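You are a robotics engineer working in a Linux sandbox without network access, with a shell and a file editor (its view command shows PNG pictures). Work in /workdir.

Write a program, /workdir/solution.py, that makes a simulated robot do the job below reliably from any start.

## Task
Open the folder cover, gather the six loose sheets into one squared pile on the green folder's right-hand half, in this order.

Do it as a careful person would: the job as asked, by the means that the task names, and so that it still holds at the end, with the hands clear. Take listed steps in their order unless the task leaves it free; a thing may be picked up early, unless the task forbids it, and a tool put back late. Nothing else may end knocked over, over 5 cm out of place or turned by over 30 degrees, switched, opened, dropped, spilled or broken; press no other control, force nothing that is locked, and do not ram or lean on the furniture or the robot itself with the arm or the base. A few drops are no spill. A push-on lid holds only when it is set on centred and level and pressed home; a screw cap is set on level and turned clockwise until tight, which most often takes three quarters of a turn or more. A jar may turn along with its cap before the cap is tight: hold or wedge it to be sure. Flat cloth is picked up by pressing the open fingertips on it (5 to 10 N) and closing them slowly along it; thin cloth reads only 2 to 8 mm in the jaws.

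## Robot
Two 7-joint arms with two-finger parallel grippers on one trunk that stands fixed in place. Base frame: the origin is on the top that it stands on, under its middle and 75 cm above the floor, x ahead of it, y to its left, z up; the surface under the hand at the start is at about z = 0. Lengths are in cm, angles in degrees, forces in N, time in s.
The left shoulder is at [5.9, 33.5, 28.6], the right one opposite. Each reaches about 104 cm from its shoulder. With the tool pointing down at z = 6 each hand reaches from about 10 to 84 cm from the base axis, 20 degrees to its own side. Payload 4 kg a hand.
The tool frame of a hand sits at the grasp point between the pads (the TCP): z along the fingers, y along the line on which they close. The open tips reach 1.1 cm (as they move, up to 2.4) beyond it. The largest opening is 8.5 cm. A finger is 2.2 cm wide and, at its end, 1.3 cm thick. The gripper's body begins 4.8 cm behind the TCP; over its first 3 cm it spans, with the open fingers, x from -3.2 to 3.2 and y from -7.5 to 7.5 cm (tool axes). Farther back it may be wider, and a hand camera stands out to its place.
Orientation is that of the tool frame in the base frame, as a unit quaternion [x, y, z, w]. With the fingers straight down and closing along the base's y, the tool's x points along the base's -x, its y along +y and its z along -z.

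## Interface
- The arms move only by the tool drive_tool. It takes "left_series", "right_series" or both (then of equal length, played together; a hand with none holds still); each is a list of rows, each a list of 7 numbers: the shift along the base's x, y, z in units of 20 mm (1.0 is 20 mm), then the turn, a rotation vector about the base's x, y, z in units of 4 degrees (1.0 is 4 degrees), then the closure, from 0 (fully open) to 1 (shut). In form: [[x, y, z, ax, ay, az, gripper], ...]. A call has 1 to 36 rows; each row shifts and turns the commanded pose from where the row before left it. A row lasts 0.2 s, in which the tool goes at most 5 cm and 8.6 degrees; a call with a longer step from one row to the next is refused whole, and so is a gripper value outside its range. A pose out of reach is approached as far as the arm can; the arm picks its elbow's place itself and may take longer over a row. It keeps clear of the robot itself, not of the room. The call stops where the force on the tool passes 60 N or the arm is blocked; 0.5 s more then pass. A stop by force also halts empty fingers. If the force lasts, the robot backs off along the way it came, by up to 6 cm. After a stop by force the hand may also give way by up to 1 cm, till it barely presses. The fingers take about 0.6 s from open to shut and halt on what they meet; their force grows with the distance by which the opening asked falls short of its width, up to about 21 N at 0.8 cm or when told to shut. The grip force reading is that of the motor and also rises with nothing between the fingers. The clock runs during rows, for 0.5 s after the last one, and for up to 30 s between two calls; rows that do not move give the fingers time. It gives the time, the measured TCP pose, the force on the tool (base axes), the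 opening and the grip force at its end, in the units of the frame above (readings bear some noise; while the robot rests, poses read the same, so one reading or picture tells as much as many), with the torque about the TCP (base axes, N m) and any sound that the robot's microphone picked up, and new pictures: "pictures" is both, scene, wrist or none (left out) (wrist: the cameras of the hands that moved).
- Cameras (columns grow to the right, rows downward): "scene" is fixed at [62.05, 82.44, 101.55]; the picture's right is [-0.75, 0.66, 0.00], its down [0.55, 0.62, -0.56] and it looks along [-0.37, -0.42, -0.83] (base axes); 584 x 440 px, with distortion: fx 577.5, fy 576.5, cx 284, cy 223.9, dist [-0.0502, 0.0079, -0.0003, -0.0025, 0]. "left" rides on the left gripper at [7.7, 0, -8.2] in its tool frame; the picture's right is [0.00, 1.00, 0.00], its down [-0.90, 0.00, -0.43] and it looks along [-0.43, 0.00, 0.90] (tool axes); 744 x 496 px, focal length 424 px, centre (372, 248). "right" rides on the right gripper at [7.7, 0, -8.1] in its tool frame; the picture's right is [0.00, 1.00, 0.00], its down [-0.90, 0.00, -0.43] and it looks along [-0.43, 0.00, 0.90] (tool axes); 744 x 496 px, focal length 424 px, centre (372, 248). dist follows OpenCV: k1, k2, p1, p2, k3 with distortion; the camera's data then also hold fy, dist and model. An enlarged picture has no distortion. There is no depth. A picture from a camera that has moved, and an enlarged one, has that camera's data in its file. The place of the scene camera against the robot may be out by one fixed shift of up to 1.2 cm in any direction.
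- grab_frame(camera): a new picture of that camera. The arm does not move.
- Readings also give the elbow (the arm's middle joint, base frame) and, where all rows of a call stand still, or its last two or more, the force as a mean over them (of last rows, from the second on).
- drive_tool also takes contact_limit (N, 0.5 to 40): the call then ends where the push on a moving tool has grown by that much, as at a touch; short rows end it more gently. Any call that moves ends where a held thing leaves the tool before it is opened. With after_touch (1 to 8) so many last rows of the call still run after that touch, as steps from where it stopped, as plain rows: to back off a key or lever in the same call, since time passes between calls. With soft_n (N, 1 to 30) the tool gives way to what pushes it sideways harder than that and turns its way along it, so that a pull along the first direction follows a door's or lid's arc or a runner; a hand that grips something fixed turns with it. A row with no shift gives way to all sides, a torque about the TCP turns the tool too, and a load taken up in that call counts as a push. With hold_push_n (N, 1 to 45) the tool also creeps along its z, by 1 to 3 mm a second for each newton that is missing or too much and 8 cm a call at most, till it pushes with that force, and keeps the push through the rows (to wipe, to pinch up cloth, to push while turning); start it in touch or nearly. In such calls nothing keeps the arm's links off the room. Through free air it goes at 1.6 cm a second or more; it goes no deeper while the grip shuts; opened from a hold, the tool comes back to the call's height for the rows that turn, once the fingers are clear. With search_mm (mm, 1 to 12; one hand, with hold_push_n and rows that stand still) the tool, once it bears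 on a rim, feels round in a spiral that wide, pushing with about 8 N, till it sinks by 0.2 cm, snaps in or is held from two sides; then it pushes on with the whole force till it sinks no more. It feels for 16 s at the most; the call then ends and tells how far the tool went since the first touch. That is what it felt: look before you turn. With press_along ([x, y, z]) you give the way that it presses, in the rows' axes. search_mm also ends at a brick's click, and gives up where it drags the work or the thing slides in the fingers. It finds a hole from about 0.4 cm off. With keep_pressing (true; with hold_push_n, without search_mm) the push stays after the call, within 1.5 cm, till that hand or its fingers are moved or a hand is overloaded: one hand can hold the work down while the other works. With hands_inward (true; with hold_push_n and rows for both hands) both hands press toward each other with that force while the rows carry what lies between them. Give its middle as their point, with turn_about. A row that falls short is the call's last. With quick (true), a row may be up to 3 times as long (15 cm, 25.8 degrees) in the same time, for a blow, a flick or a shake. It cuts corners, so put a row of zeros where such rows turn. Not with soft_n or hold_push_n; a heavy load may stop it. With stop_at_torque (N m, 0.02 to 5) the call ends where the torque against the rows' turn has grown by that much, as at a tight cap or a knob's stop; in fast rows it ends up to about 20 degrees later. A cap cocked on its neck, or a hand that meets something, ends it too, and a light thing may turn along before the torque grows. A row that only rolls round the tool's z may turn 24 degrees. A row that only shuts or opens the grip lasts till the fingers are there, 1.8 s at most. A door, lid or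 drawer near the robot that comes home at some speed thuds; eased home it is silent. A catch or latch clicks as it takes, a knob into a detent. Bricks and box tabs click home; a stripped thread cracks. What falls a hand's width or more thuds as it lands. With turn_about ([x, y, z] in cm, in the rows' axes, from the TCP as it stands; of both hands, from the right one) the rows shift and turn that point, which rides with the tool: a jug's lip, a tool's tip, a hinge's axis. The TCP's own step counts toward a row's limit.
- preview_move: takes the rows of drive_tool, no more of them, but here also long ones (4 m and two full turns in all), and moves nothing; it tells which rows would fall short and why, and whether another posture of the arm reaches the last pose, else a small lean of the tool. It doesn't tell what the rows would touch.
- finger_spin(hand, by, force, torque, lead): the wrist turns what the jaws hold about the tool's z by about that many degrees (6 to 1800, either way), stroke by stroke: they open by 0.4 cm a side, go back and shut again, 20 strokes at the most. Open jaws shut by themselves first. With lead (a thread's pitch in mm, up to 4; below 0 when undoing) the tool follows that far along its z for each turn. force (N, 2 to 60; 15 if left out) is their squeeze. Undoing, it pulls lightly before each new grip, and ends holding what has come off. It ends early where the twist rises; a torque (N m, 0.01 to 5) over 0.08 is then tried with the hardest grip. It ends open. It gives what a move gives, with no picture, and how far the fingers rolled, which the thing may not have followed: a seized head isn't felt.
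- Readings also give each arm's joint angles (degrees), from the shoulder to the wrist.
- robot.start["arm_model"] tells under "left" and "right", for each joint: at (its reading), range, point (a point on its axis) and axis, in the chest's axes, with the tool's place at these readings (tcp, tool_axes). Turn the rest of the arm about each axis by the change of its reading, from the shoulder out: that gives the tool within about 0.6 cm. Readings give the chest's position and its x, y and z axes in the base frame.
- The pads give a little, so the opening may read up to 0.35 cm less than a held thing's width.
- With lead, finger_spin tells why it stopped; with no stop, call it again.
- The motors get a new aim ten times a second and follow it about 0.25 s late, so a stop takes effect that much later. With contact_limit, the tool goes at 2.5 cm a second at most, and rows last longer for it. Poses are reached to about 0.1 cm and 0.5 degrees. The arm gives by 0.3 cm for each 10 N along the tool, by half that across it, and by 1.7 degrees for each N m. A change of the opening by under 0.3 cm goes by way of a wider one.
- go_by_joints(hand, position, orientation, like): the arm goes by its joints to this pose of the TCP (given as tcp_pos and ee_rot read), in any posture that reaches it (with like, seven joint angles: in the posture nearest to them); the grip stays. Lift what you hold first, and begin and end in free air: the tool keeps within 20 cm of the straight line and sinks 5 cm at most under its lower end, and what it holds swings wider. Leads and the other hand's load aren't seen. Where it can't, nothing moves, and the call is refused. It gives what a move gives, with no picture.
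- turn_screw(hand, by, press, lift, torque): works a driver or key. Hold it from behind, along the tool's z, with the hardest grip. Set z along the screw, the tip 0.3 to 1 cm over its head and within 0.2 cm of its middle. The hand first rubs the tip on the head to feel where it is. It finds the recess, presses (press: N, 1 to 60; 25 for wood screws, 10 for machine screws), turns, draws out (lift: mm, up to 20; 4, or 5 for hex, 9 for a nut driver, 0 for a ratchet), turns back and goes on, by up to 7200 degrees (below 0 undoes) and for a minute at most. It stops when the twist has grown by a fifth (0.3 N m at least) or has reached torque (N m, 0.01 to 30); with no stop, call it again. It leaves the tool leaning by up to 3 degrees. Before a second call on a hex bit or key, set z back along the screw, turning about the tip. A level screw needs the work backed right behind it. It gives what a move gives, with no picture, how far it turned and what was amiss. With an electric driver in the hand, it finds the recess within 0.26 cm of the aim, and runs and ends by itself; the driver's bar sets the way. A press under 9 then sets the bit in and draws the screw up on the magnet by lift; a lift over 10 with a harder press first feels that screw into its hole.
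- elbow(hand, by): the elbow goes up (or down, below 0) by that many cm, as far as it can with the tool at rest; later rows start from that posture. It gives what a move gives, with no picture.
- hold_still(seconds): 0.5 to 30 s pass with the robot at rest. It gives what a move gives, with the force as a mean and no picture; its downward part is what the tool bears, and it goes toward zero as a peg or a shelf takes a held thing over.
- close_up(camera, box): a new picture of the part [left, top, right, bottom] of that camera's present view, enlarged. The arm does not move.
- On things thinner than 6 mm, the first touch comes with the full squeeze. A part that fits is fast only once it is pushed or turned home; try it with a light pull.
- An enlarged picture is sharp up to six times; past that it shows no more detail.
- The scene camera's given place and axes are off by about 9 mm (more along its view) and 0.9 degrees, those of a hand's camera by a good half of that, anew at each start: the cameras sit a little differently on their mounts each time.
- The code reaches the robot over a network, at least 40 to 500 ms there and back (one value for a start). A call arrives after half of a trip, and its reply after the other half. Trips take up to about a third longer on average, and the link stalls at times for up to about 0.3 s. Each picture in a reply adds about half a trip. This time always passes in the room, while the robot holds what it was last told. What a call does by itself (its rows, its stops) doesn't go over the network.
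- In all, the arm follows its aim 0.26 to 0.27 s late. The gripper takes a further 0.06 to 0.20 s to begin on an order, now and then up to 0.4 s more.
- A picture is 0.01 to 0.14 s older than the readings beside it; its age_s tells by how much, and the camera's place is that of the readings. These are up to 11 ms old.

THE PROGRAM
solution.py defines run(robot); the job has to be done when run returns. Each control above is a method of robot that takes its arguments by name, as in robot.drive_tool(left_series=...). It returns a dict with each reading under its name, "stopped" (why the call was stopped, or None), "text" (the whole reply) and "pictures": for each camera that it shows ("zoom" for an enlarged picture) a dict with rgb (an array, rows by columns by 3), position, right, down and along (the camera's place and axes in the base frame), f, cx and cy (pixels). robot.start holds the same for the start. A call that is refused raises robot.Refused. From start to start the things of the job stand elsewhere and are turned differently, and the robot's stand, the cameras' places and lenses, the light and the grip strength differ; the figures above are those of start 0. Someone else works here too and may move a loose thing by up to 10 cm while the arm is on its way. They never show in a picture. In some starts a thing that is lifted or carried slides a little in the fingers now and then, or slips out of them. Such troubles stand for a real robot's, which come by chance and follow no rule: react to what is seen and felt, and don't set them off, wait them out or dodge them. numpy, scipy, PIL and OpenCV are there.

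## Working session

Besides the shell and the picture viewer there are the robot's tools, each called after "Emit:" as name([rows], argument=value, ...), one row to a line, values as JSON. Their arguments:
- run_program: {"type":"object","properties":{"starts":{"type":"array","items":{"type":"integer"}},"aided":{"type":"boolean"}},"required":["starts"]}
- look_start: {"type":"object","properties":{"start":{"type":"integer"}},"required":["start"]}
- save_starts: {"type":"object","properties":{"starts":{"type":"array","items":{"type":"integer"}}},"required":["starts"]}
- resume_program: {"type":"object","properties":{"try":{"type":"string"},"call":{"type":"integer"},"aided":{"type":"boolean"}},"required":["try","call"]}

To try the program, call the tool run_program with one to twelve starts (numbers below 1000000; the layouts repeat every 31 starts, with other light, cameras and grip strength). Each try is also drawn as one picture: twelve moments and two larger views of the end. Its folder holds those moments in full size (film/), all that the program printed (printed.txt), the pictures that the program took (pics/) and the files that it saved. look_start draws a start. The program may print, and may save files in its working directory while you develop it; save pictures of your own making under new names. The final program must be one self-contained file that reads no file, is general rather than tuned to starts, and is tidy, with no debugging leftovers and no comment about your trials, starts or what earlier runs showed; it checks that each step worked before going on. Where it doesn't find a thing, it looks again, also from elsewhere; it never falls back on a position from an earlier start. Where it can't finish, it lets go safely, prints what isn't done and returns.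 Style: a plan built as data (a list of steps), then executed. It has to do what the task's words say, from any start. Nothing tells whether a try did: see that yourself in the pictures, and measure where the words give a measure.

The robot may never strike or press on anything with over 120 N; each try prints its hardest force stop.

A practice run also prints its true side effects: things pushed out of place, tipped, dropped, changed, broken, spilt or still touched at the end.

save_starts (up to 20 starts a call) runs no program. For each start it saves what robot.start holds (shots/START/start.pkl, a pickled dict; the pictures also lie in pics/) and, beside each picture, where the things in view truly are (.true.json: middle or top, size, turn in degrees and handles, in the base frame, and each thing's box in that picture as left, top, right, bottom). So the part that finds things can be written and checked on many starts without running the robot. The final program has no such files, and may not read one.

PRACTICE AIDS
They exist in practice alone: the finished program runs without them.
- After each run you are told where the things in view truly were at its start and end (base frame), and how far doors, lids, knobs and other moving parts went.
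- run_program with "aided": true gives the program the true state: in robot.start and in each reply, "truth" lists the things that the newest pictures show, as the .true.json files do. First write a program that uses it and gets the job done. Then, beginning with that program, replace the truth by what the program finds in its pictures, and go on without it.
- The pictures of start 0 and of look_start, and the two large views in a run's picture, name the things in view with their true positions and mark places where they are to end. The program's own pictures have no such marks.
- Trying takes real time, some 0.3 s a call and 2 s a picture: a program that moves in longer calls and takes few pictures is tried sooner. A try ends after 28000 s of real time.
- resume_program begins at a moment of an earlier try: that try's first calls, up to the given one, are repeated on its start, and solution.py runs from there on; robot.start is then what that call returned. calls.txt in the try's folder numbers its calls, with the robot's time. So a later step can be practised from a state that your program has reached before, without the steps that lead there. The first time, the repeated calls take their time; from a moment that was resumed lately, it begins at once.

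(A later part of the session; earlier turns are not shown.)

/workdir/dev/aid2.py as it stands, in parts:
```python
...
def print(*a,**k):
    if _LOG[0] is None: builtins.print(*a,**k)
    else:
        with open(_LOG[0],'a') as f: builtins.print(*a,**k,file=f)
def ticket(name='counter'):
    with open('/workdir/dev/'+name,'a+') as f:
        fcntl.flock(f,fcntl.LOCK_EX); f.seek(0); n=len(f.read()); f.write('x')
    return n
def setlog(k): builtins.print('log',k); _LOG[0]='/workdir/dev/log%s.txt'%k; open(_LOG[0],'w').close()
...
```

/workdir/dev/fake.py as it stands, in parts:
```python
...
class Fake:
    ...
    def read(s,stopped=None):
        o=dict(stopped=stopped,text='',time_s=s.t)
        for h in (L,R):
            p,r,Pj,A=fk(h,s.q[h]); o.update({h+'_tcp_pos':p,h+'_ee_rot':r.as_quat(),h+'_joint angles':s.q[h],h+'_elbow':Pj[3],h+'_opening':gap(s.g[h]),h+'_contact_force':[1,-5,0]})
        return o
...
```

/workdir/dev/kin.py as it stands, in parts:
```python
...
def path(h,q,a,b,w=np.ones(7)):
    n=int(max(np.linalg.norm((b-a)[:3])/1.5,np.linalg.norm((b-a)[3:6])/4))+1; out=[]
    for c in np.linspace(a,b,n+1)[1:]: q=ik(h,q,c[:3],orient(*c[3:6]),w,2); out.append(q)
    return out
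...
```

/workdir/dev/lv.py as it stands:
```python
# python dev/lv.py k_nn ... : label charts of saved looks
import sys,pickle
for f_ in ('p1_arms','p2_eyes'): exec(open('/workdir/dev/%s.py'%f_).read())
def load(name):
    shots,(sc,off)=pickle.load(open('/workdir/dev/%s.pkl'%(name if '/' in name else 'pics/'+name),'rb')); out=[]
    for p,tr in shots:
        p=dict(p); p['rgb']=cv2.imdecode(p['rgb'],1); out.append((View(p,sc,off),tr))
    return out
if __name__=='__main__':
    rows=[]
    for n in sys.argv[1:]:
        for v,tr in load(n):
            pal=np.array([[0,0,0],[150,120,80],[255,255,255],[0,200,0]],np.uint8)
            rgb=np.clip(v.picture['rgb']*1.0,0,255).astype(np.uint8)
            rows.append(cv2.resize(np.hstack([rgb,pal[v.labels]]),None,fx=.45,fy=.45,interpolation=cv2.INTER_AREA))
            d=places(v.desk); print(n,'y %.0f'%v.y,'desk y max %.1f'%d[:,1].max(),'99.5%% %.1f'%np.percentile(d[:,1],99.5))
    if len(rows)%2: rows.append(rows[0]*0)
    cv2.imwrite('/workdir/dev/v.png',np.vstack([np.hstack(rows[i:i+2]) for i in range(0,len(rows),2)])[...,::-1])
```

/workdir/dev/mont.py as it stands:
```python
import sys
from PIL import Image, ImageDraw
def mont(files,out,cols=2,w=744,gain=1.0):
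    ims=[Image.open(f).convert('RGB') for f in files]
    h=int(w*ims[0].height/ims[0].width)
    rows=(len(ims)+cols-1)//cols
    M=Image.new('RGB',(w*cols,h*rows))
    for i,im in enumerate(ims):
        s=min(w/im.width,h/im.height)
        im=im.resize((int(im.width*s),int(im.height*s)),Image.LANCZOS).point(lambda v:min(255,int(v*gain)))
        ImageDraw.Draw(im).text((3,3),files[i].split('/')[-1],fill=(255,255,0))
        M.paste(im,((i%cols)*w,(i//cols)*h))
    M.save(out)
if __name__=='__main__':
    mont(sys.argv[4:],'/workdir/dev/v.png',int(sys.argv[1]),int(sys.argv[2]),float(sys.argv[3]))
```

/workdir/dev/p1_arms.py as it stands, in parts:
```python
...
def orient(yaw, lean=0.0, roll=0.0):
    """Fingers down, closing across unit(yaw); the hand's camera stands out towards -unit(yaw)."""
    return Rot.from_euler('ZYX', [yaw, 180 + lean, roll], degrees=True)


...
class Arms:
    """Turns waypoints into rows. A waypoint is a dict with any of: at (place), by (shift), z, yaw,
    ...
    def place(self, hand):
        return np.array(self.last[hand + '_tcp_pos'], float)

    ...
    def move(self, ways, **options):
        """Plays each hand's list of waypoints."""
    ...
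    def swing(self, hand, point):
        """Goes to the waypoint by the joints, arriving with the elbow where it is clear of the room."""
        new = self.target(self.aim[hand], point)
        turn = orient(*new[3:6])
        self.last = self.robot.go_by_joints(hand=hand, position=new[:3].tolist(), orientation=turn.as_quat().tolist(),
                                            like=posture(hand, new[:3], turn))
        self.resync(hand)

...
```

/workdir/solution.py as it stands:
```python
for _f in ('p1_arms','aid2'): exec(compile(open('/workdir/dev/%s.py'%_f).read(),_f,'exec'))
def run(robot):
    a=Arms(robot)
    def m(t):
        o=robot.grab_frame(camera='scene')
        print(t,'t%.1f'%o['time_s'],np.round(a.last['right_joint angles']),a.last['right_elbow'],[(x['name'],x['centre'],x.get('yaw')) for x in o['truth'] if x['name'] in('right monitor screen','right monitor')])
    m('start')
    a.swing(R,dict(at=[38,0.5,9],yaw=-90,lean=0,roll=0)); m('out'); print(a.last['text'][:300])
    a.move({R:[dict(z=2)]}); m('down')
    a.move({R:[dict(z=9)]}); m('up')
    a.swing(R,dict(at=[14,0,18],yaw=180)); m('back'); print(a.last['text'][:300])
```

Emit:
resume_program(try="029_start25", call=23, aided=true)

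```text
start 25: the program crashed; ended at 65 s after 2 calls; force stops 0; side effects: none; picture: runs/030_start25/film.png
truly, at the start (base frame, cm): folder cover middle [22.5, 59.9, 0.4], turned to -0.3 degrees (shut 0.0, open 180.0); sheet of paper middle [42.8, 31.5, 0.0]; sheet of paper middle [46.6, 16.7, 0.0]; sheet of paper middle [47.9, -4.7, 0.0]; sheet of paper middle [48.2, 5.4, 0.1]; sheet of paper middle [38.0, 23.5, 0.1]; sheet of paper middle [37.9, 2.8, 0.1]; green folder middle [22.5, 59.3, 0.3], turned -91.0 degrees; right monitor screen middle [42.0, -24.8, 25.2], turned to 1.6 degrees (shut 0.0, open 12.0); right monitor tilt joint middle [41.8, -27.7, 26.2], turned to 0.0 degrees (shut -5.0, open 22.0); right monitor height slide middle [43.0, -29.6, 26.2], slid to 4.67 (shut 0.0, open 10.0)
truly, at the end (base frame, cm): folder cover middle [22.5, 59.9, 0.4], turned to -0.3 degrees (shut 0.0, open 180.0); sheet of paper middle [40.5, 37.0, 0.0]; sheet of paper middle [43.1, 23.9, 0.0]; sheet of paper middle [42.2, 6.4, 0.0]; sheet of paper middle [43.5, 14.4, 0.1]; sheet of paper middle [34.9, 31.2, 0.1]; sheet of paper middle [33.0, 12.3, 0.1]; green folder middle [22.5, 59.3, 0.3], turned -91.0 degrees; left monitor brighter key middle [62.4, 45.3, 12.5], slid to -0.0 (shut 0.0, open 0.2); left monitor dimmer key middle [62.3, 47.5, 12.5], slid to -0.0 (shut 0.0, open 0.2); left monitor power key middle [62.6, 42.7, 12.5], slid to -0.0 (shut 0.0, open 0.2); left mouse right button middle [64.0, 47.6, 2.2], slid to -0.0 (shut 0.0, open 0.1); left mouse wheel middle [65.0, 46.3, 1.9], turned to 0.0 degrees (shut 0.0, open 360.0); left mouse left button middle [66.6, 46.0, 2.2], slid to -0.0 (shut 0.0, open 0.1); left computer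 mouse middle [66.8, 49.0, 1.6], turned -123.0 degrees; alt key middle [70.1, 43.1, 4.1], slid to -0.0 (shut 0.0, open 0.3)
truly, parts that move: folder cover turns from 0 (shut) to 180 (open) degrees: -0.3 at the start, -0.3 to -0.3 on the way, -0.3 at the end; right monitor screen turns from 0 (shut) to 12 (open) degrees: 1.6 at the start, 1.6 to 1.6 on the way, 1.6 at the end; right monitor tilt joint turns from -5 (shut) to 22 (open) degrees: 0 at the start, 0 to 0 on the way, 0 at the end; right monitor height slide slides from 0 (shut) to 100 (open) mm: 46.7 at the start, 46.7 to 46.7 on the way, 46.7 at the end; left monitor screen turns from 0 (shut) to 12 (open) degrees: 0 at the start, 0 to 0 on the way, 0 at the end; left monitor tilt joint turns from -5 (shut) to 22 (open) degrees: 1.7 at the start, 1.7 to 1.7 on the way, 1.7 at the end; left monitor brighter key slides from 0 (shut) to 2 (open) mm: -0 at the start, -0 to -0 on the way, -0 at the end; left monitor dimmer key slides from 0 (shut) to 2 (open) mm: -0 at the start, -0 to -0 on the way, -0 at the end
Traceback (most recent call last):
  File "solution.py", line 7, in run
    m('start')
    ~^^^^^^^^^
  File "solution.py", line 6, in m
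    print(t,'t%.1f'%o['time_s'],np.round(a.last['right_joint angles']),a.last['right_elbow'],[(x['name'],x['centre'],x.get('yaw')) for x in o['truth'] if x['name'] in('right monitor screen','right monitor')])
                    ~^^^^^^^^^^
KeyError: 'time_s'
```

View /workdir/dev/v.png

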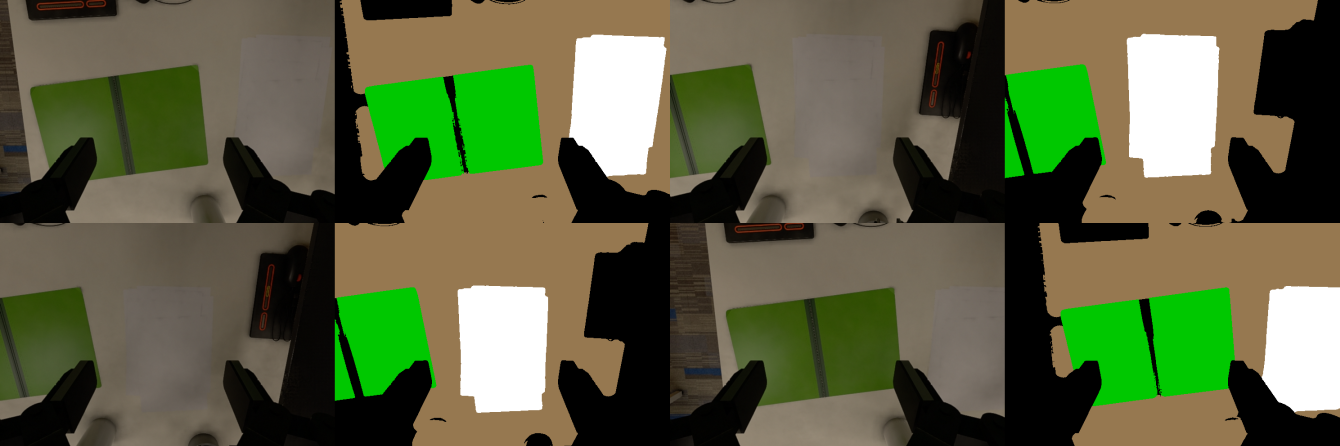

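```bash
cd /workdir && sed -i "s/'t%.1f'%o\['time_s'\]/'t%.1f'%a.last['time_s']/" solution.py; cat > dev/jp.sh <<'EOF'
awk -v a=$2 -v b=$3 '$1>=a && $1<=b {printf "%d %.1f %d Lp %.1f %.1f %.1f Rp %.1f %.1f %.1f FL %.1f %.1f %.1f FR %.1f %.1f %.1f q1R %.0f\n",$1,$2,$3,$18,$19,$20,$21,$22,$23,$24,$25,$26,$27,$28,$29,$11}' /workdir/dev/joints$1.txt
EOF
sh dev/jp.sh 3 91 98; sh dev/jp.sh 3 105 110; sh dev/jp.sh 3 143 148; python - <<'EOF'
import pickle,sys
sys.path.insert(0,'/workdir/dev')
from lv import *
for n in ('3_05','3_06','3_07'):
    shots,_=pickle.load(open('/workdir/dev/pics/%s.pkl'%n,'rb'))
    for p,tr in shots:
        s=[t for t in tr if t['name']=='sheet of paper']
        if len(s)==6: print(n,[t['centre'][:2] for t in s]); break
EOF
```

```text
91 272.2 1 Lp 56.6 12.7 8.8 Rp 13.9 0.0 17.9 FL -1.4 -0.5 0.1 FR -0.5 0.1 0.7 q1R 83
92 274.2 0 Lp 56.5 12.8 8.8 Rp 20.6 13.2 9.1 FL -0.2 -1.4 0.1 FR 1.0 0.4 -0.2 q1R 83
93 275.8 1 Lp 56.8 13.0 5.8 Rp 20.4 12.9 5.9 FL -0.8 0.4 0.6 FR -0.7 0.6 0.2 q1R 81
94 278.3 1 Lp 56.5 13.0 1.6 Rp 20.4 12.8 1.9 FL -0.1 0.1 -0.9 FR -0.8 -1.3 -0.5 q1R 80
95 280.3 1 Lp 56.6 12.9 1.1 Rp 20.4 12.9 1.1 FL 0.0 0.5 2.7 FR -0.2 -0.1 3.9 q1R 80
96 283.9 1 Lp 49.1 12.9 1.2 Rp 20.0 12.8 1.1 FL 1.1 0.1 2.7 FR 1.4 0.0 1.8 q1R 81
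97 285.3 1 Lp 48.9 12.8 8.7 Rp 20.0 13.0 8.9 FL -0.8 0.2 -0.3 FR 1.0 0.6 0.5 q1R 82
98 287.4 0 Lp 48.9 12.8 8.7 Rp 13.9 -0.1 17.9 FL 0.6 -0.6 0.8 FR 0.2 0.5 0.8 q1R 82
105 310.5 0 Lp 49.0 12.3 8.9 Rp 16.3 12.6 9.0 FL 0.8 -0.3 -0.1 FR 0.0 0.4 1.4 q1R 82
106 311.6 1 Lp 49.0 12.3 5.8 Rp 16.3 12.4 6.2 FL 0.8 0.5 -0.4 FR 0.4 0.0 0.2 q1R 82
107 314.1 1 Lp 48.9 12.0 1.6 Rp 16.3 12.5 1.9 FL -0.5 0.4 -0.1 FR 0.5 0.4 0.6 q1R 81
108 316.2 1 Lp 49.0 12.0 1.3 Rp 16.4 12.5 1.1 FL 0.9 0.0 4.9 FR 0.0 -1.1 3.1 q1R 81
109 319.8 1 Lp 49.1 12.1 1.3 Rp 20.0 12.5 1.2 FL -0.6 0.8 3.8 FR -1.2 0.9 2.8 q1R 76
110 321.0 1 Lp 48.7 12.1 9.0 Rp 19.9 12.5 8.8 FL -0.1 0.6 0.3 FR 0.2 -0.4 -0.3 q1R 77
143 415.8 0 Lp 48.5 12.6 9.0 Rp 16.6 12.6 9.0 FL 0.5 0.1 -0.5 FR 1.0 -0.3 0.3 q1R 83
144 416.8 1 Lp 48.4 12.6 6.2 Rp 16.9 12.6 6.0 FL -0.8 0.2 0.2 FR 0.6 -0.6 -0.4 q1R 82
145 420.1 1 Lp 48.5 12.5 1.9 Rp 16.7 12.7 1.8 FL 0.1 -1.3 0.3 FR -0.5 -0.3 -0.7 q1R 81
146 422.2 1 Lp 48.5 12.4 1.2 Rp 16.7 12.9 1.3 FL 0.4 -0.2 4.7 FR 0.7 -0.6 3.9 q1R 81
147 425.8 1 Lp 48.5 12.4 1.2 Rp 20.1 12.7 1.2 FL -0.2 -0.3 4.1 FR -0.7 -0.1 2.7 q1R 77
148 427.1 1 Lp 48.2 12.7 8.8 Rp 20.1 12.6 8.9 FL 0.0 0.2 0.3 FR 0.0 -0.6 -0.1 q1R 78
3_05 [[43.7, 13.8], [44.4, 10.4], [41.3, 9.1], [43.3, 13.3], [37.4, 13.7], [32.0, 10.6]]
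3_06 [[35.9, 13.8], [36.7, 10.4], [33.9, 9.1], [35.6, 13.3], [32.6, 13.6], [27.7, 10.4]]
3_07 [[35.7, 13.8], [36.4, 10.4], [33.9, 9.1], [35.4, 13.4], [32.4, 13.6], [27.7, 10.2]]
```

Emit:
resume_program(try="029_start25", call=23, aided=true)

```text
start 25: the program ran to its end; ended at 87 s after 10 calls; force stops 0; side effects: none; picture: runs/031_start25/film.png
truly, at the start (base frame, cm): folder cover middle [22.5, 59.9, 0.4], turned to -0.3 degrees (shut 0.0, open 180.0); sheet of paper middle [42.8, 31.5, 0.0]; sheet of paper middle [46.6, 16.7, 0.0]; sheet of paper middle [47.9, -4.7, 0.0]; sheet of paper middle [48.2, 5.4, 0.1]; sheet of paper middle [38.0, 23.5, 0.1]; sheet of paper middle [37.9, 2.8, 0.1]; green folder middle [22.5, 59.3, 0.3], turned -91.0 degrees; right monitor screen middle [42.0, -24.8, 25.2], turned to 1.6 degrees (shut 0.0, open 12.0); right monitor tilt joint middle [41.8, -27.7, 26.2], turned to 0.0 degrees (shut -5.0, open 22.0); right monitor height slide middle [43.0, -29.6, 26.2], slid to 4.67 (shut 0.0, open 10.0)
truly, at the end (base frame, cm): folder cover middle [22.5, 59.9, 0.4], turned to -0.3 degrees (shut 0.0, open 180.0); sheet of paper middle [40.5, 37.0, 0.0]; sheet of paper middle [43.1, 23.9, 0.0]; sheet of paper middle [42.2, 6.4, 0.0]; sheet of paper middle [43.5, 14.4, 0.1]; sheet of paper middle [34.9, 31.2, 0.1]; sheet of paper middle [33.0, 12.3, 0.1]; green folder middle [22.5, 59.3, 0.3], turned -91.0 degrees; left monitor brighter key middle [62.4, 45.3, 12.5], slid to -0.0 (shut 0.0, open 0.2); left monitor dimmer key middle [62.3, 47.5, 12.5], slid to -0.0 (shut 0.0, open 0.2); left monitor power key middle [62.6, 42.7, 12.5], slid to -0.0 (shut 0.0, open 0.2); left mouse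 right button middle [64.0, 47.6, 2.2], slid to -0.0 (shut 0.0, open 0.1); left mouse wheel middle [65.0, 46.3, 1.9], turned to 0.0 degrees (shut 0.0, open 360.0); left mouse left button middle [66.6, 46.0, 2.2], slid to -0.0 (shut 0.0, open 0.1); left computer mouse middle [66.8, 49.0, 1.6], turned -123.0 degrees; alt key middle [70.1, 43.1, 4.1], slid to -0.0 (shut 0.0, open 0.3)
truly, parts that move: folder cover turns from 0 (shut) to 180 (open) degrees: -0.3 at the start, -0.3 to -0.3 on the way, -0.3 at the end; right monitor screen turns from 0 (shut) to 12 (open) degrees: 1.6 at the start, 1.6 to 1.6 on the way, 1.6 at the end; right monitor tilt joint turns from -5 (shut) to 22 (open) degrees: 0 at the start, 0 to 0 on the way, 0 at the end; right monitor height slide slides from 0 (shut) to 100 (open) mm: 46.7 at the start, 46.7 to 46.7 on the way, 46.7 at the end; left monitor brighter key slides from 0 (shut) to 2 (open) mm: -0 at the start, -0 to -0 on the way, -0 at the end; left monitor dimmer key slides from 0 (shut) to 2 (open) mm: -0 at the start, -0 to -0 on the way, -0 at the end; left monitor power key slides from 0 (shut) to 2 (open) mm: -0 at the start, -0 to -0 on the way, -0 at the end; left mouse right button slides from 0 (shut) to 1 (open) mm: -0 at the start, -0 to -0 on the way, -0 at the end
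start t64.2 [ 82.  14.   8. 117.  -2.  50. -74.] [7.73, -23.07, 69.46] []
out t73.6 [ 82.  48.  60. 102. -48.  59.  86.] [11.39, -2.0, 56.34] []
time_s: 73.6
left_tcp_pos: [38.69, 44.07, 8.9]
left_ee_rot: [0.707, 0.708, 0.001, -0.002]
left_contact_force: [0.1, 0.3, 0.0]
left_ft_torque: [-0.02, -0.04, -0.02]
left_opening: 8.53
left_grasp_force: 0.0
left_joint angles: [10.5, 28.8, 39.4, 124.1, -30.3, 36.7, -39.9]
left_elbow: [26.58, 29.74, 65.
down t75.2 [ 79.  55.  54. 104. -57.  53.  92.] [13.37, 0.9, 52.25] []
up t76.7 [ 82.  48.  60. 102. -49.  60.  87.] [10.86, -1.34, 55.94] [('right monitor screen', [42.3, -24.0, 24.3], None)]
back t86.2 [ 81.  14.   6. 117.  -2.  49. -74.] [7.92, -23.29, 69.44] []
time_s: 86.2
left_tcp_pos: [38.69, 44.07, 8.89]
left_ee_rot: [0.707, 0.708, 0.001, -0.002]
left_contact_force: [0.1, -0.1, 1.0]
left_ft_torque: [0.0, 0.0, 0.0]
left_opening: 8.53
left_grasp_force: 0.1
left_joint angles: [10.5, 28.8, 39.4, 124.1, -30.3, 36.7, -39.9]
left_elbow: [26.35, 29.91, 65.36]
```

```bash
cd /workdir && cat > solution.py <<'EOF'
for _f in ('p1_arms','aid2'): exec(compile(open('/workdir/dev/%s.py'%_f).read(),_f,'exec'))
def run(robot):
    a=Arms(robot); setlog('x')
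    def m(t):
        o=robot.grab_frame(camera=L)
        print(t,'t%.1f'%a.last['time_s'],np.round(a.last['right_joint angles']),a.last['right_elbow'],[(x['name'][-6:],x['centre'],x.get('yaw'),x.get('now')) for x in o['truth'] if x['name'] in('right monitor screen','right monitor')])
    a.swing(L,dict(at=[36,22,42],yaw=-90,lean=62,roll=0))
    m('start')
    for x,y in ((20,0),(26,0),(32,0),(38,0.5)):
        a.swing(R,dict(at=[x,y,9],yaw=-90,lean=0,roll=0)); m('out %d'%x)
    for z in (6,4,2): a.move({R:[dict(z=z)]}); m('down %d'%z)
    a.move({R:[dict(z=9)]}); m('up')
    a.swing(R,dict(at=[14,0,18],yaw=180)); m('back')
EOF
python - <<'EOF'
exec(open('/workdir/dev/p1_arms.py').read())
for lean in (62,-62):
    r=orient(-90,lean); print(lean,r.apply([0,0,1]).round(2),r.apply([-.43,0,.9]).round(2),r.apply([7.7,0,-8.2]).round(1))
EOF
```

```text
62 [-0.    0.88 -0.47] [-0.    0.59 -0.8 ] [ 0.  -3.6 10.6]
-62 [ 0.   -0.88 -0.47] [ 0.   -1.   -0.04] [-0.  10.9 -2.9]
```

```bash
cd /workdir && sed -i 's/at=\[36,22,42\],yaw=-90,lean=62/at=[45,25,38],yaw=-90,lean=-35/' solution.py
```

```text
(no output)
```

Emit:
resume_program(try="029_start25", call=23, aided=true)

```text
start 25: the program ran to its end; ended at 97 s after 21 calls; force stops 0; side effects: none; picture: runs/032_start25/film.png
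truly, at the start (base frame, cm): folder cover middle [22.5, 59.9, 0.4], turned to -0.3 degrees (shut 0.0, open 180.0); sheet of paper middle [42.8, 31.5, 0.0]; sheet of paper middle [46.6, 16.7, 0.0]; sheet of paper middle [47.9, -4.7, 0.0]; sheet of paper middle [48.2, 5.4, 0.1]; sheet of paper middle [38.0, 23.5, 0.1]; sheet of paper middle [37.9, 2.8, 0.1]; green folder middle [22.5, 59.3, 0.3], turned -91.0 degrees; right monitor screen middle [42.0, -24.8, 25.2], turned to 1.6 degrees (shut 0.0, open 12.0); right monitor tilt joint middle [41.8, -27.7, 26.2], turned to 0.0 degrees (shut -5.0, open 22.0); right monitor height slide middle [43.0, -29.6, 26.2], slid to 4.67 (shut 0.0, open 10.0)
truly, at the end (base frame, cm): folder cover middle [22.5, 59.9, 0.4], turned to -0.3 degrees (shut 0.0, open 180.0); sheet of paper middle [40.5, 37.0, 0.0]; sheet of paper middle [43.1, 23.9, 0.0]; sheet of paper middle [42.2, 6.4, 0.0]; sheet of paper middle [43.5, 14.4, 0.1]; sheet of paper middle [34.9, 31.2, 0.1]; sheet of paper middle [33.0, 12.3, 0.1]; green folder middle [22.5, 59.3, 0.3], turned -91.0 degrees; right monitor power key middle [20.3, -20.2, 10.0], slid to -0.0 (shut 0.0, open 0.2); right monitor brighter key middle [22.9, -20.6, 10.1], slid to -0.0 (shut 0.0, open 0.2); right monitor dimmer key middle [25.1, -20.9, 10.1], slid to -0.0 (shut 0.0, open 0.2); right monitor screen middle [42.2, -24.0, 23.6], turned to 1.5 degrees (shut 0.0, open 12.0); right mouse cord middle [37.1, -25.3, 1.3]; right monitor tilt joint middle [41.8, -26.8, 24.9], turned to -5.0 degrees (shut -5.0, open 22.0); right monitor height slide middle [42.8, -28.8, 24.6], slid to 3.13 (shut 0.0, open 10.0); paper clip middle [45.8, -20.5, 1.2], turned 172.0 degrees
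truly, parts that move: folder cover turns from 0 (shut) to 180 (open) degrees: -0.3 at the start, -0.3 to -0.3 on the way, -0.3 at the end; right monitor screen turns from 0 (shut) to 12 (open) degrees: 1.6 at the start, 1.6 to 1.6 on the way, 1.6 at the end; right monitor tilt joint turns from -5 (shut) to 22 (open) degrees: 0 at the start, 0 to 0 on the way, 0 at the end; right monitor height slide slides from 0 (shut) to 100 (open) mm: 46.7 at the start, 31.3 to 46.7 on the way, 31.3 at the end; left monitor brighter key slides from 0 (shut) to 2 (open) mm: -0 at the start, -0 to -0 on the way, -0 at the end; left monitor dimmer key slides from 0 (shut) to 2 (open) mm: -0 at the start, -0 to -0 on the way, -0 at the end; left monitor power key slides from 0 (shut) to 2 (open) mm: -0 at the start, -0 to -0 on the way, -0 at the end; left mouse right button slides from 0 (shut) to 1 (open) mm: -0 at the start, -0 to -0 on the way, -0 at the end
log x
```

```bash
cd /workdir && cat dev/logx.txt; ls runs/032*/pics/*left.png; python dev/mont.py 3 560 2.0 $(ls runs/032*/pics/*left.png | tail -9 | sed -n '1p;2p;3p;4p;7p;8p')
```

```text
start t67.8 [ 82.  14.   8. 117.  -2.  50. -74.] [7.73, -23.07, 69.46] [('screen', [42.0, -24.8, 25.2], None, 1.6)]
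out 20 t74.8 [ 81.  27.  18. 121. -15.  34.  38.] [9.54, -14.54, 66.1] [('screen', [42.0, -24.8, 25.2], None, 1.6), ('onitor', [43.2, -26.9, 17.3], 177.0, None)]
out 26 t77.0 [ 80.  31.  30. 116. -24.  39.  56.] [10.24, -11.52, 64.42] [('screen', [42.0, -24.8, 25.2], None, 1.6), ('onitor', [43.2, -26.9, 17.3], 177.0, None)]
out 32 t79.2 [ 81.  37.  43. 110. -35.  46.  71.] [10.47, -7.4, 61.79] [('screen', [42.0, -24.8, 25.1], None, 1.6), ('onitor', [43.2, -26.8, 17.3], 176.0, None)]
out 38 t81.4 [ 82.  48.  60. 102. -48.  60.  86.] [11.2, -1.64, 56.31] [('screen', [42.0, -24.4, 24.5], None, 2.0), ('onitor', [43.1, -26.5, 17.3], 174.0, None)]
down 6 t82.7 [ 81.  51.  58. 103. -52.  57.  89.] [11.82, -0.55, 54.7] [('screen', [42.1, -24.3, 24.2], None, 1.9)]
down 4 t84.1 [ 80.  53.  56. 104. -54.  55.  90.] [12.62, 0.08, 53.93] [('onitor', [43.2, -26.2, 17.3], 172.0, None)]
down 2 t85.5 [ 79.  54.  54. 104. -56.  52.  91.] [13.32, 1.12, 52.5] []
up t87.0 [ 82.  48.  60. 102. -49.  60.  87.] [11.29, -1.6, 56.09] [('screen', [42.2, -24.0, 23.6], None, 1.5), ('onitor', [43.2, -26.1, 17.3], 172.0, None)]
back t96.5 [ 81.  14.   6. 117.  -2.  49. -74.] [7.98, -22.69, 69.54] [('screen', [42.2, -24.0, 23.6], None, 1.5)]
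runs/032_start25/pics/036_left.png
runs/032_start25/pics/039_left.png
runs/032_start25/pics/041_left.png
runs/032_start25/pics/043_left.png
runs/032_start25/pics/046_left.png
runs/032_start25/pics/048_left.png
runs/032_start25/pics/050_left.png
runs/032_start25/pics/052_left.png
runs/032_start25/pics/055_left.png
runs/032_start25/pics/058_left.png
```

View /workdir/dev/v.png

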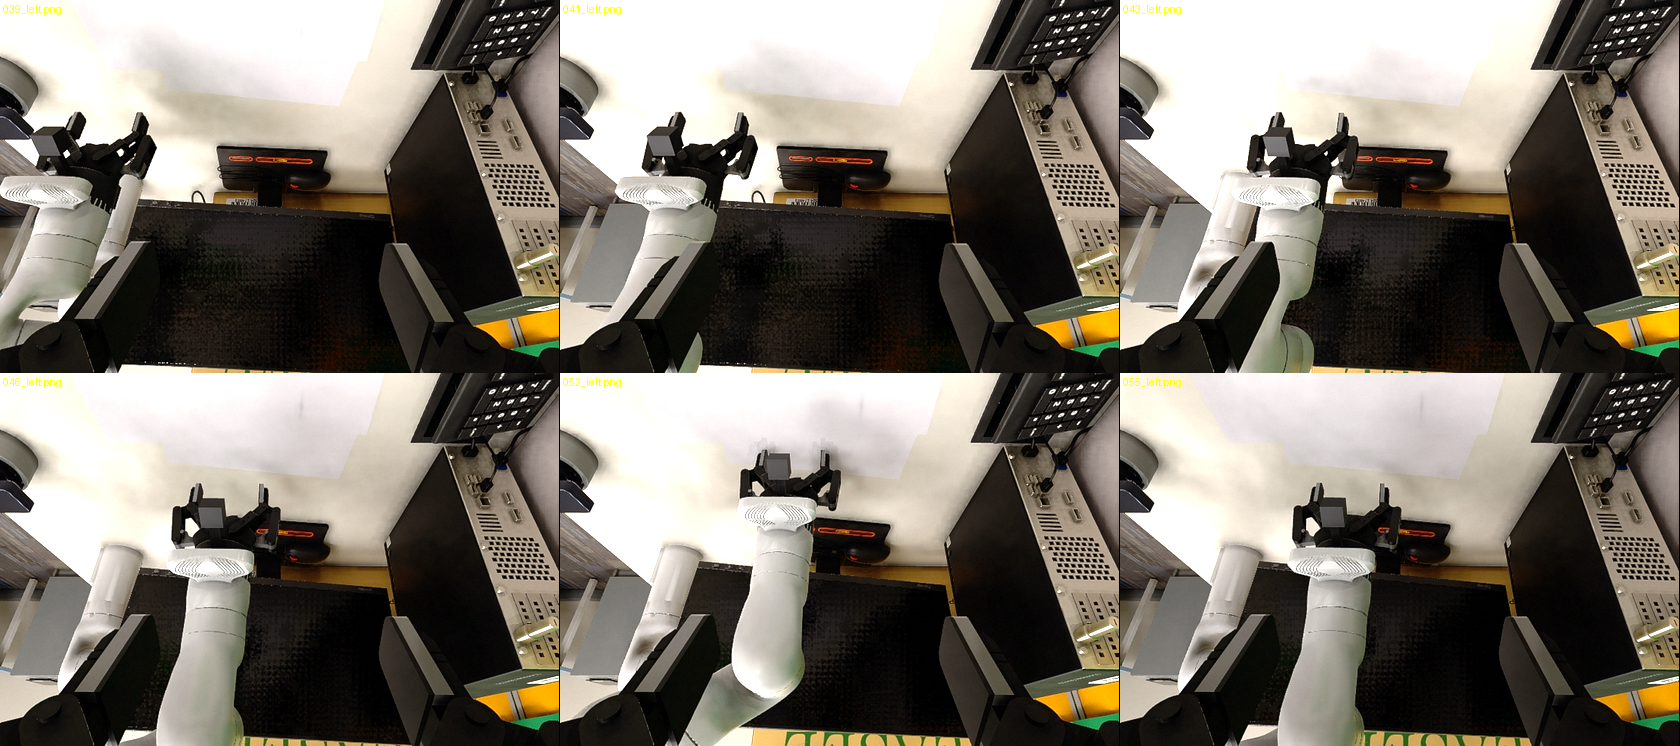

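```bash
cd /workdir && python - <<'EOF'
import pickle
s=pickle.load(open('shots/25/start.pkl','rb')); m=s['arm_model']['right']
print(m if not isinstance(m,dict) else {k:(v if k!='joints' else [j['range'] for j in v]) for k,v in m.items() if k in('joints','range')})
import numpy as np
for k in (3,1):
    J=np.loadtxt('dev/joints%d.txt'%k); r=J[J[:,12]<12]
    seen=set()
    for x in r:
        key=tuple((x[20:23]/3).round())
        if key in seen: continue
        seen.add(key); print(k,int(x[0]),x[10:17].round().astype(int),x[20:23].round())
EOF
cat > solution.py <<'EOF'
for _f in ('p1_arms','aid2'): exec(compile(open('/workdir/dev/%s.py'%_f).read(),_f,'exec'))
_p=posture
def posture(hand,place,turn):
    q=_p(hand,place,turn)
    if hand==R: q[:3]=[q[0]-180,-q[1],max(q[2],8)-180]
    return q
def run(robot):
    a=Arms(robot); setlog('x')
    def m(t):
        o=robot.grab_frame(camera=L)
        print(t,'t%.1f'%a.last['time_s'],np.round(a.last['right_joint angles']),a.last['right_elbow'],a.place(R),[(x['centre'],x.get('now')) for x in o['truth'] if x['name'] in('right monitor screen',)])
    def go(t,f,*A,**k):
        try: f(*A,**k)
        except Exception as e: print('   EXC',t,e)
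        m(t)
    a.swing(L,dict(at=[48,45,38],yaw=-90,lean=-35,roll=0))
    m('start')
    go('park',a.swing,R,dict(at=[14,0,18],yaw=180,lean=0,roll=0))
    go('out',a.swing,R,dict(at=[38,0,9],yaw=-90)); go('down',a.move,{R:[dict(z=2)]}); go('up',a.move,{R:[dict(z=9)]})
    go('yf',a.swing,R,dict(at=[38,-8,9],yaw=-90)); go('down',a.move,{R:[dict(z=2),dict(y=0,at=[38,-1])]}); go('up',a.move,{R:[dict(z=9)]})
    go('xf',a.swing,R,dict(at=[12,11,9],yaw=180,lean=-2)); go('down',a.move,{R:[dict(z=2)]}); go('in',a.move,{R:[dict(at=[17,11])]}); go('up',a.move,{R:[dict(z=9)]})
    go('xf',a.swing,R,dict(at=[10,5,9],yaw=180,lean=-2)); go('down',a.move,{R:[dict(z=2)]}); go('up',a.move,{R:[dict(z=9)]})
    go('ent',a.swing,R,dict(at=[14.5,11,9],yaw=180,lean=-2)); go('down',a.move,{R:[dict(z=2)]}); go('in',a.move,{R:[dict(at=[13,21])]}); go('up',a.move,{R:[dict(z=9)]})
    go('lift',a.swing,R,toe([26,29,7],-76,10,0.5,1)); go('down',a.move,{R:[toe([26,29,2],-76,10,0.5,1)]}); go('tilt',a.move,{R:[toe([25,35,8],-76,36,0.5,1)]})
    go('park',a.swing,R,dict(at=[14,0,18],yaw=180,lean=0,roll=0))
EOF
```

```text
Traceback (most recent call last):
  File "<stdin>", line 2, in <module>
KeyError: 'arm_model'
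```

Emit:
resume_program(try="029_start25", call=23, aided=true)

```text
start 25: the program ran to its end; ended at 126 s after 47 calls; force stops 0; side effects: none; picture: runs/033_start25/film.png
truly, at the start (base frame, cm): folder cover middle [22.5, 59.9, 0.4], turned to -0.3 degrees (shut 0.0, open 180.0); sheet of paper middle [42.8, 31.5, 0.0]; sheet of paper middle [46.6, 16.7, 0.0]; sheet of paper middle [47.9, -4.7, 0.0]; sheet of paper middle [48.2, 5.4, 0.1]; sheet of paper middle [38.0, 23.5, 0.1]; sheet of paper middle [37.9, 2.8, 0.1]; green folder middle [22.5, 59.3, 0.3], turned -91.0 degrees; right monitor screen middle [42.0, -24.8, 25.2], turned to 1.6 degrees (shut 0.0, open 12.0); right monitor tilt joint middle [41.8, -27.7, 26.2], turned to 0.0 degrees (shut -5.0, open 22.0); right monitor height slide middle [43.0, -29.6, 26.2], slid to 4.67 (shut 0.0, open 10.0)
truly, at the end (base frame, cm): folder cover middle [22.5, 59.9, 0.4], turned to -0.3 degrees (shut 0.0, open 180.0); sheet of paper middle [40.5, 37.0, 0.0]; sheet of paper middle [43.1, 23.9, 0.0]; sheet of paper middle [42.2, 6.4, 0.0]; sheet of paper middle [43.5, 14.4, 0.1]; sheet of paper middle [34.9, 31.2, 0.1]; sheet of paper middle [33.0, 12.3, 0.1]; green folder middle [22.5, 59.3, 0.3], turned -91.0 degrees; right monitor power key middle [19.9, -21.7, 11.6], slid to -0.0 (shut 0.0, open 0.2); right monitor brighter key middle [22.5, -21.8, 11.7], slid to -0.0 (shut 0.0, open 0.2); right monitor dimmer key middle [24.7, -21.9, 11.8], slid to -0.0 (shut 0.0, open 0.2); left monitor screen middle [63.6, 65.4, 25.3], turned to 0.0 degrees (shut 0.0, open 12.0); left monitor tilt joint middle [66.5, 65.6, 26.2], turned to 1.7 degrees (shut -5.0, open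 22.0); left monitor height slide middle [69.2, 66.1, 26.3], slid to 4.82 (shut 0.0, open 10.0); right monitor screen middle [42.0, -24.8, 25.2], turned to 1.6 degrees (shut 0.0, open 12.0); right mouse cord middle [37.0, -26.4, 1.3]
truly, parts that move: folder cover turns from 0 (shut) to 180 (open) degrees: -0.3 at the start, -0.3 to -0.3 on the way, -0.3 at the end; right monitor screen turns from 0 (shut) to 12 (open) degrees: 1.6 at the start, 1.6 to 1.6 on the way, 1.6 at the end; right monitor tilt joint turns from -5 (shut) to 22 (open) degrees: 0 at the start, 0 to 0 on the way, 0 at the end; right monitor height slide slides from 0 (shut) to 100 (open) mm: 46.7 at the start, 46.7 to 46.7 on the way, 46.7 at the end; left monitor brighter key slides from 0 (shut) to 2 (open) mm: -0 at the start, -0 to -0 on the way, -0 at the end; left monitor dimmer key slides from 0 (shut) to 2 (open) mm: -0 at the start, -0 to -0 on the way, -0 at the end; left monitor power key slides from 0 (shut) to 2 (open) mm: -0 at the start, -0 to -0 on the way, -0 at the end; left mouse right button slides from 0 (shut) to 1 (open) mm: -0 at the start, -0 to -0 on the way, -0 at the end
log x
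```

```bash
cd /workdir && cut -c1-230 dev/logx.txt
```

```text
start t68.6 [ 82.  14.   8. 117.  -2.  50. -74.] [7.73, -23.07, 69.46] [14.    0.22 17.97] [([42.0, -24.8, 25.2], 1.6)]
   EXC park it found no way there; nothing moved
park t68.6 [ 82.  14.   8. 117.  -2.  50. -74.] [7.73, -23.07, 69.46] [14.    0.22 17.97] [([42.0, -24.8, 25.2], 1.6)]
out t78.9 [ -99.  -51. -116.  100.  -52.   63.   91.] [9.86, 0.14, 54.49] [37.94  0.06  9.04] [([42.0, -24.8, 25.2], 1.6)]
down t80.6 [-102.  -58. -121.  102.  -60.   57.   96.] [11.91, 2.5, 50.42] [38.09  0.07  1.94] []
up t82.3 [ -99.  -52. -115.  100.  -52.   64.   91.] [9.64, 0.3, 54.13] [37.89 -0.01  9.1 ] [([42.0, -24.8, 25.2], 1.6)]
yf t84.7 [-100.  -55. -102.  111.  -60.   68.  111.] [10.52, 1.63, 51.8] [38.   -7.95  9.05] [([42.0, -24.8, 25.2], 1.6)]
down t86.7 [ -98.  -65. -110.  104.  -68.   66.  103.] [10.02, 5.34, 46.02] [37.99 -0.99  1.95] []
up t88.2 [ -96.  -58. -104.  102.  -60.   72.   99.] [8.26, 2.96, 50.18] [38.09 -1.14  9.07] [([42.0, -24.8, 25.2], 1.6)]
xf t97.4 [ -84.  -37. -153.  103.  -25.   47.  -56.] [1.6, -7.91, 61.97] [12.   11.03  8.99] []
down t99.1 [ -85.  -45. -155.  106.  -32.   38.  -49.] [1.82, -3.71, 58.19] [11.92 10.98  1.88] []
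in t100.8 [ -92.  -45. -155.  104.  -31.   39.  -44.] [5.45, -2.74, 58.15] [16.98 10.94  2.01] []
up t102.3 [ -89.  -38. -151.  101.  -26.   49.  -49.] [3.61, -6.67, 61.49] [17.02 11.01  9.06] []
xf t104.3 [ -80.  -31. -151.  115.  -25.   41.  -55.] [0.53, -11.71, 64.39] [10.06  4.99  8.99] []
down t105.9 [ -84.  -40. -155.  118.  -36.   31.  -45.] [1.3, -6.19, 60.67] [10.03  4.88  2.08] []
up t107.5 [ -78.  -32. -148.  115.  -28.   42.  -52.] [-0.24, -11.78, 63.94] [9.99 5.   9.06] []
ent t109.5 [ -87.  -37. -152.  102.  -25.   48.  -53.] [2.94, -7.28, 61.94] [14.47 11.05  9.03] []
down t111.0 [ -88.  -45. -153.  105.  -33.   39.  -46.] [2.92, -3.0, 57.91] [14.38 10.94  1.9 ] []
in t112.8 [ -85.  -54. -151.   84.  -32.   52.  -56.] [1.45, 0.88, 53.04] [12.91 20.96  2.02] []
up t114.4 [ -84.  -48. -150.   82.  -28.   59.  -59.] [1.17, -2.1, 56.44] [12.88 20.93  8.68] []
lift t117.0 [ -98.  -56. -149.   61.  -37.   63.  -35.] [9.71, 1.77, 51.74] [25.61 30.73  9.63] []
down t118.6 [ -98.  -60. -149.   64.  -40.   57.  -31.] [9.69, 3.25, 49.38] [25.43 30.72  4.54] []
tilt t120.5 [-102.  -51. -153.   80.  -72.   44.    1.] [11.31, -0.13, 54.59] [24.91 35.48 11.06] []
park t125.3 [ -94.  -14. -163.  116.   -6.   50.  -66.] [4.84, -22.19, 69.46] [14.03 -0.01 18.06] [([42.0, -24.8, 25.2], 1.6)]
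```

```bash
cd /workdir && python - <<'EOF'
import pickle,numpy as np
seen={}
for s in range(31):
    d=pickle.load(open('shots/%d/start.pkl'%s,'rb')); key=(tuple(np.round(d['right_tcp_pos']).astype(int).tolist()),tuple(np.round(d['left_tcp_pos']).astype(int).tolist()))
    seen.setdefault(key,[np.round(d['right_joint angles']).astype(int).tolist()]).append(s)
for k,v in seen.items(): print(k,v)
EOF
cat > solution.py <<'EOF'
for _f in ('p1_arms','aid2'): exec(compile(open('/workdir/dev/%s.py'%_f).read(),_f,'exec'))
_p=posture
def posture(hand,place,turn):
    q=_p(hand,place,turn)
    if hand==R: q[:3]=[q[0]-180,-q[1],max(q[2],20)-180]
    return q
def run(robot):
    a=Arms(robot); k=ticket(); setlog(k)
    if k==0:
        m=robot.start['arm_model']['right']; print(str(m)[:900])
    def go(t,f,*A,**k):
        try: f(*A,**k)
        except Exception as e: print('   EXC',t,e)
        print(t,'t%.1f'%a.last['time_s'],np.round(a.last['right_joint angles']),a.last['right_elbow'],a.place(R))
    go('start',lambda:0)
    go('flip',a.swing,R,dict(at=[34,0,38],yaw=-135,lean=0,roll=0))
    go('park',a.swing,R,dict(at=[14,0,18],yaw=180,lean=0,roll=0))
    if k==0:
        a.swing(R,dict(at=[13,21,5])); go('ent',a.move,{R:[dict(z=2)]})
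        a.swing(L,dict(at=[52,30,45],yaw=0,lean=55,roll=0)); robot.grab_frame(camera=L)
EOF
rm -f dev/counter
```

```text
((37, 5, 39), (33, 43, 47)) [[52, 25, 3, 60, -1, 95, 131], 0]
((37, 7, 35), (17, 66, 42)) [[55, 27, 5, 62, -2, 90, 129], 1]
((37, 3, 40), (33, 50, 39)) [[49, 23, 0, 59, 0, 97, 132], 2]
((38, 1, 35), (32, 33, 42)) [[48, 21, 2, 73, -1, 87, 134], 3]
((37, 4, 40), (36, 46, 44)) [[50, 25, 1, 57, 0, 98, 130], 4]
((37, 5, 45), (17, 66, 38)) [[50, 27, 0, 45, 0, 108, 130], 5]
((38, 0, 35), (31, 34, 43)) [[48, 20, 2, 73, -1, 87, 134], 6]
((45, 8, 35), (33, 43, 47)) [[46, 38, 0, 44, 0, 98, 134], 7]
((38, 3, 41), (25, 28, 47)) [[49, 24, 1, 57, 0, 99, 132], 8]
((37, 6, 35), (30, 45, 47)) [[52, 26, 2, 65, -1, 89, 129], 9]
((37, 5, 35), (31, 45, 41)) [[51, 25, 0, 65, 0, 89, 129], 10]
((37, 5, 48), (17, 66, 42)) [[51, 31, 2, 32, -1, 117, 130], 11]
((38, 1, 45), (30, 46, 43)) [[47, 23, 0, 51, 0, 106, 133], 12]
((38, 2, 35), (39, 49, 38)) [[48, 22, 0, 70, 0, 88, 132], 13]
((38, 0, 47), (17, 66, 38)) [[47, 23, 1, 48, 0, 109, 134], 14]
((37, 5, 35), (40, 48, 40)) [[52, 25, 2, 66, -1, 89, 130], 15]
((37, 7, 35), (35, 52, 38)) [[53, 27, 1, 62, 0, 90, 128], 16]
((37, 5, 44), (35, 52, 39)) [[52, 26, 3, 47, -2, 107, 131], 17]
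((37, 7, 35), (40, 48, 41)) [[53, 27, 1, 62, 0, 90, 128], 18]
((37, 6, 35), (30, 34, 43)) [[51, 26, 0, 65, 0, 90, 129], 19]
((37, 7, 35), (6, 68, 39)) [[55, 27, 5, 63, -2, 90, 129], 20]
((46, 3, 38), (25, 28, 47)) [[42, 33, 0, 48, 0, 99, 138], 21]
((46, 1, 40), (38, 50, 43)) [[40, 31, -1, 48, 0, 101, 139], 22]
((37, 3, 41), (17, 66, 43)) [[49, 24, 0, 58, 0, 98, 131], 23]
((37, 3, 41), (30, 45, 46)) [[49, 24, 1, 58, 0, 99, 132], 24]
((38, 0, 45), (17, 66, 42)) [[46, 21, 0, 54, 0, 104, 134], 25]
((37, 5, 35), (32, 44, 48)) [[51, 24, 2, 67, -1, 89, 131], 26]
((38, 1, 44), (33, 44, 43)) [[47, 23, 0, 52, 0, 105, 133], 27]
((37, 6, 35), (42, 46, 40)) [[79, 31, 52, 66, 156, -94, -33], 28]
((38, 1, 45), (37, 50, 40)) [[50, 22, 5, 52, -2, 105, 134], 29]
((37, 5, 47), (30, 45, 46)) [[50, 28, 1, 38, -1, 113, 130], 30]
```

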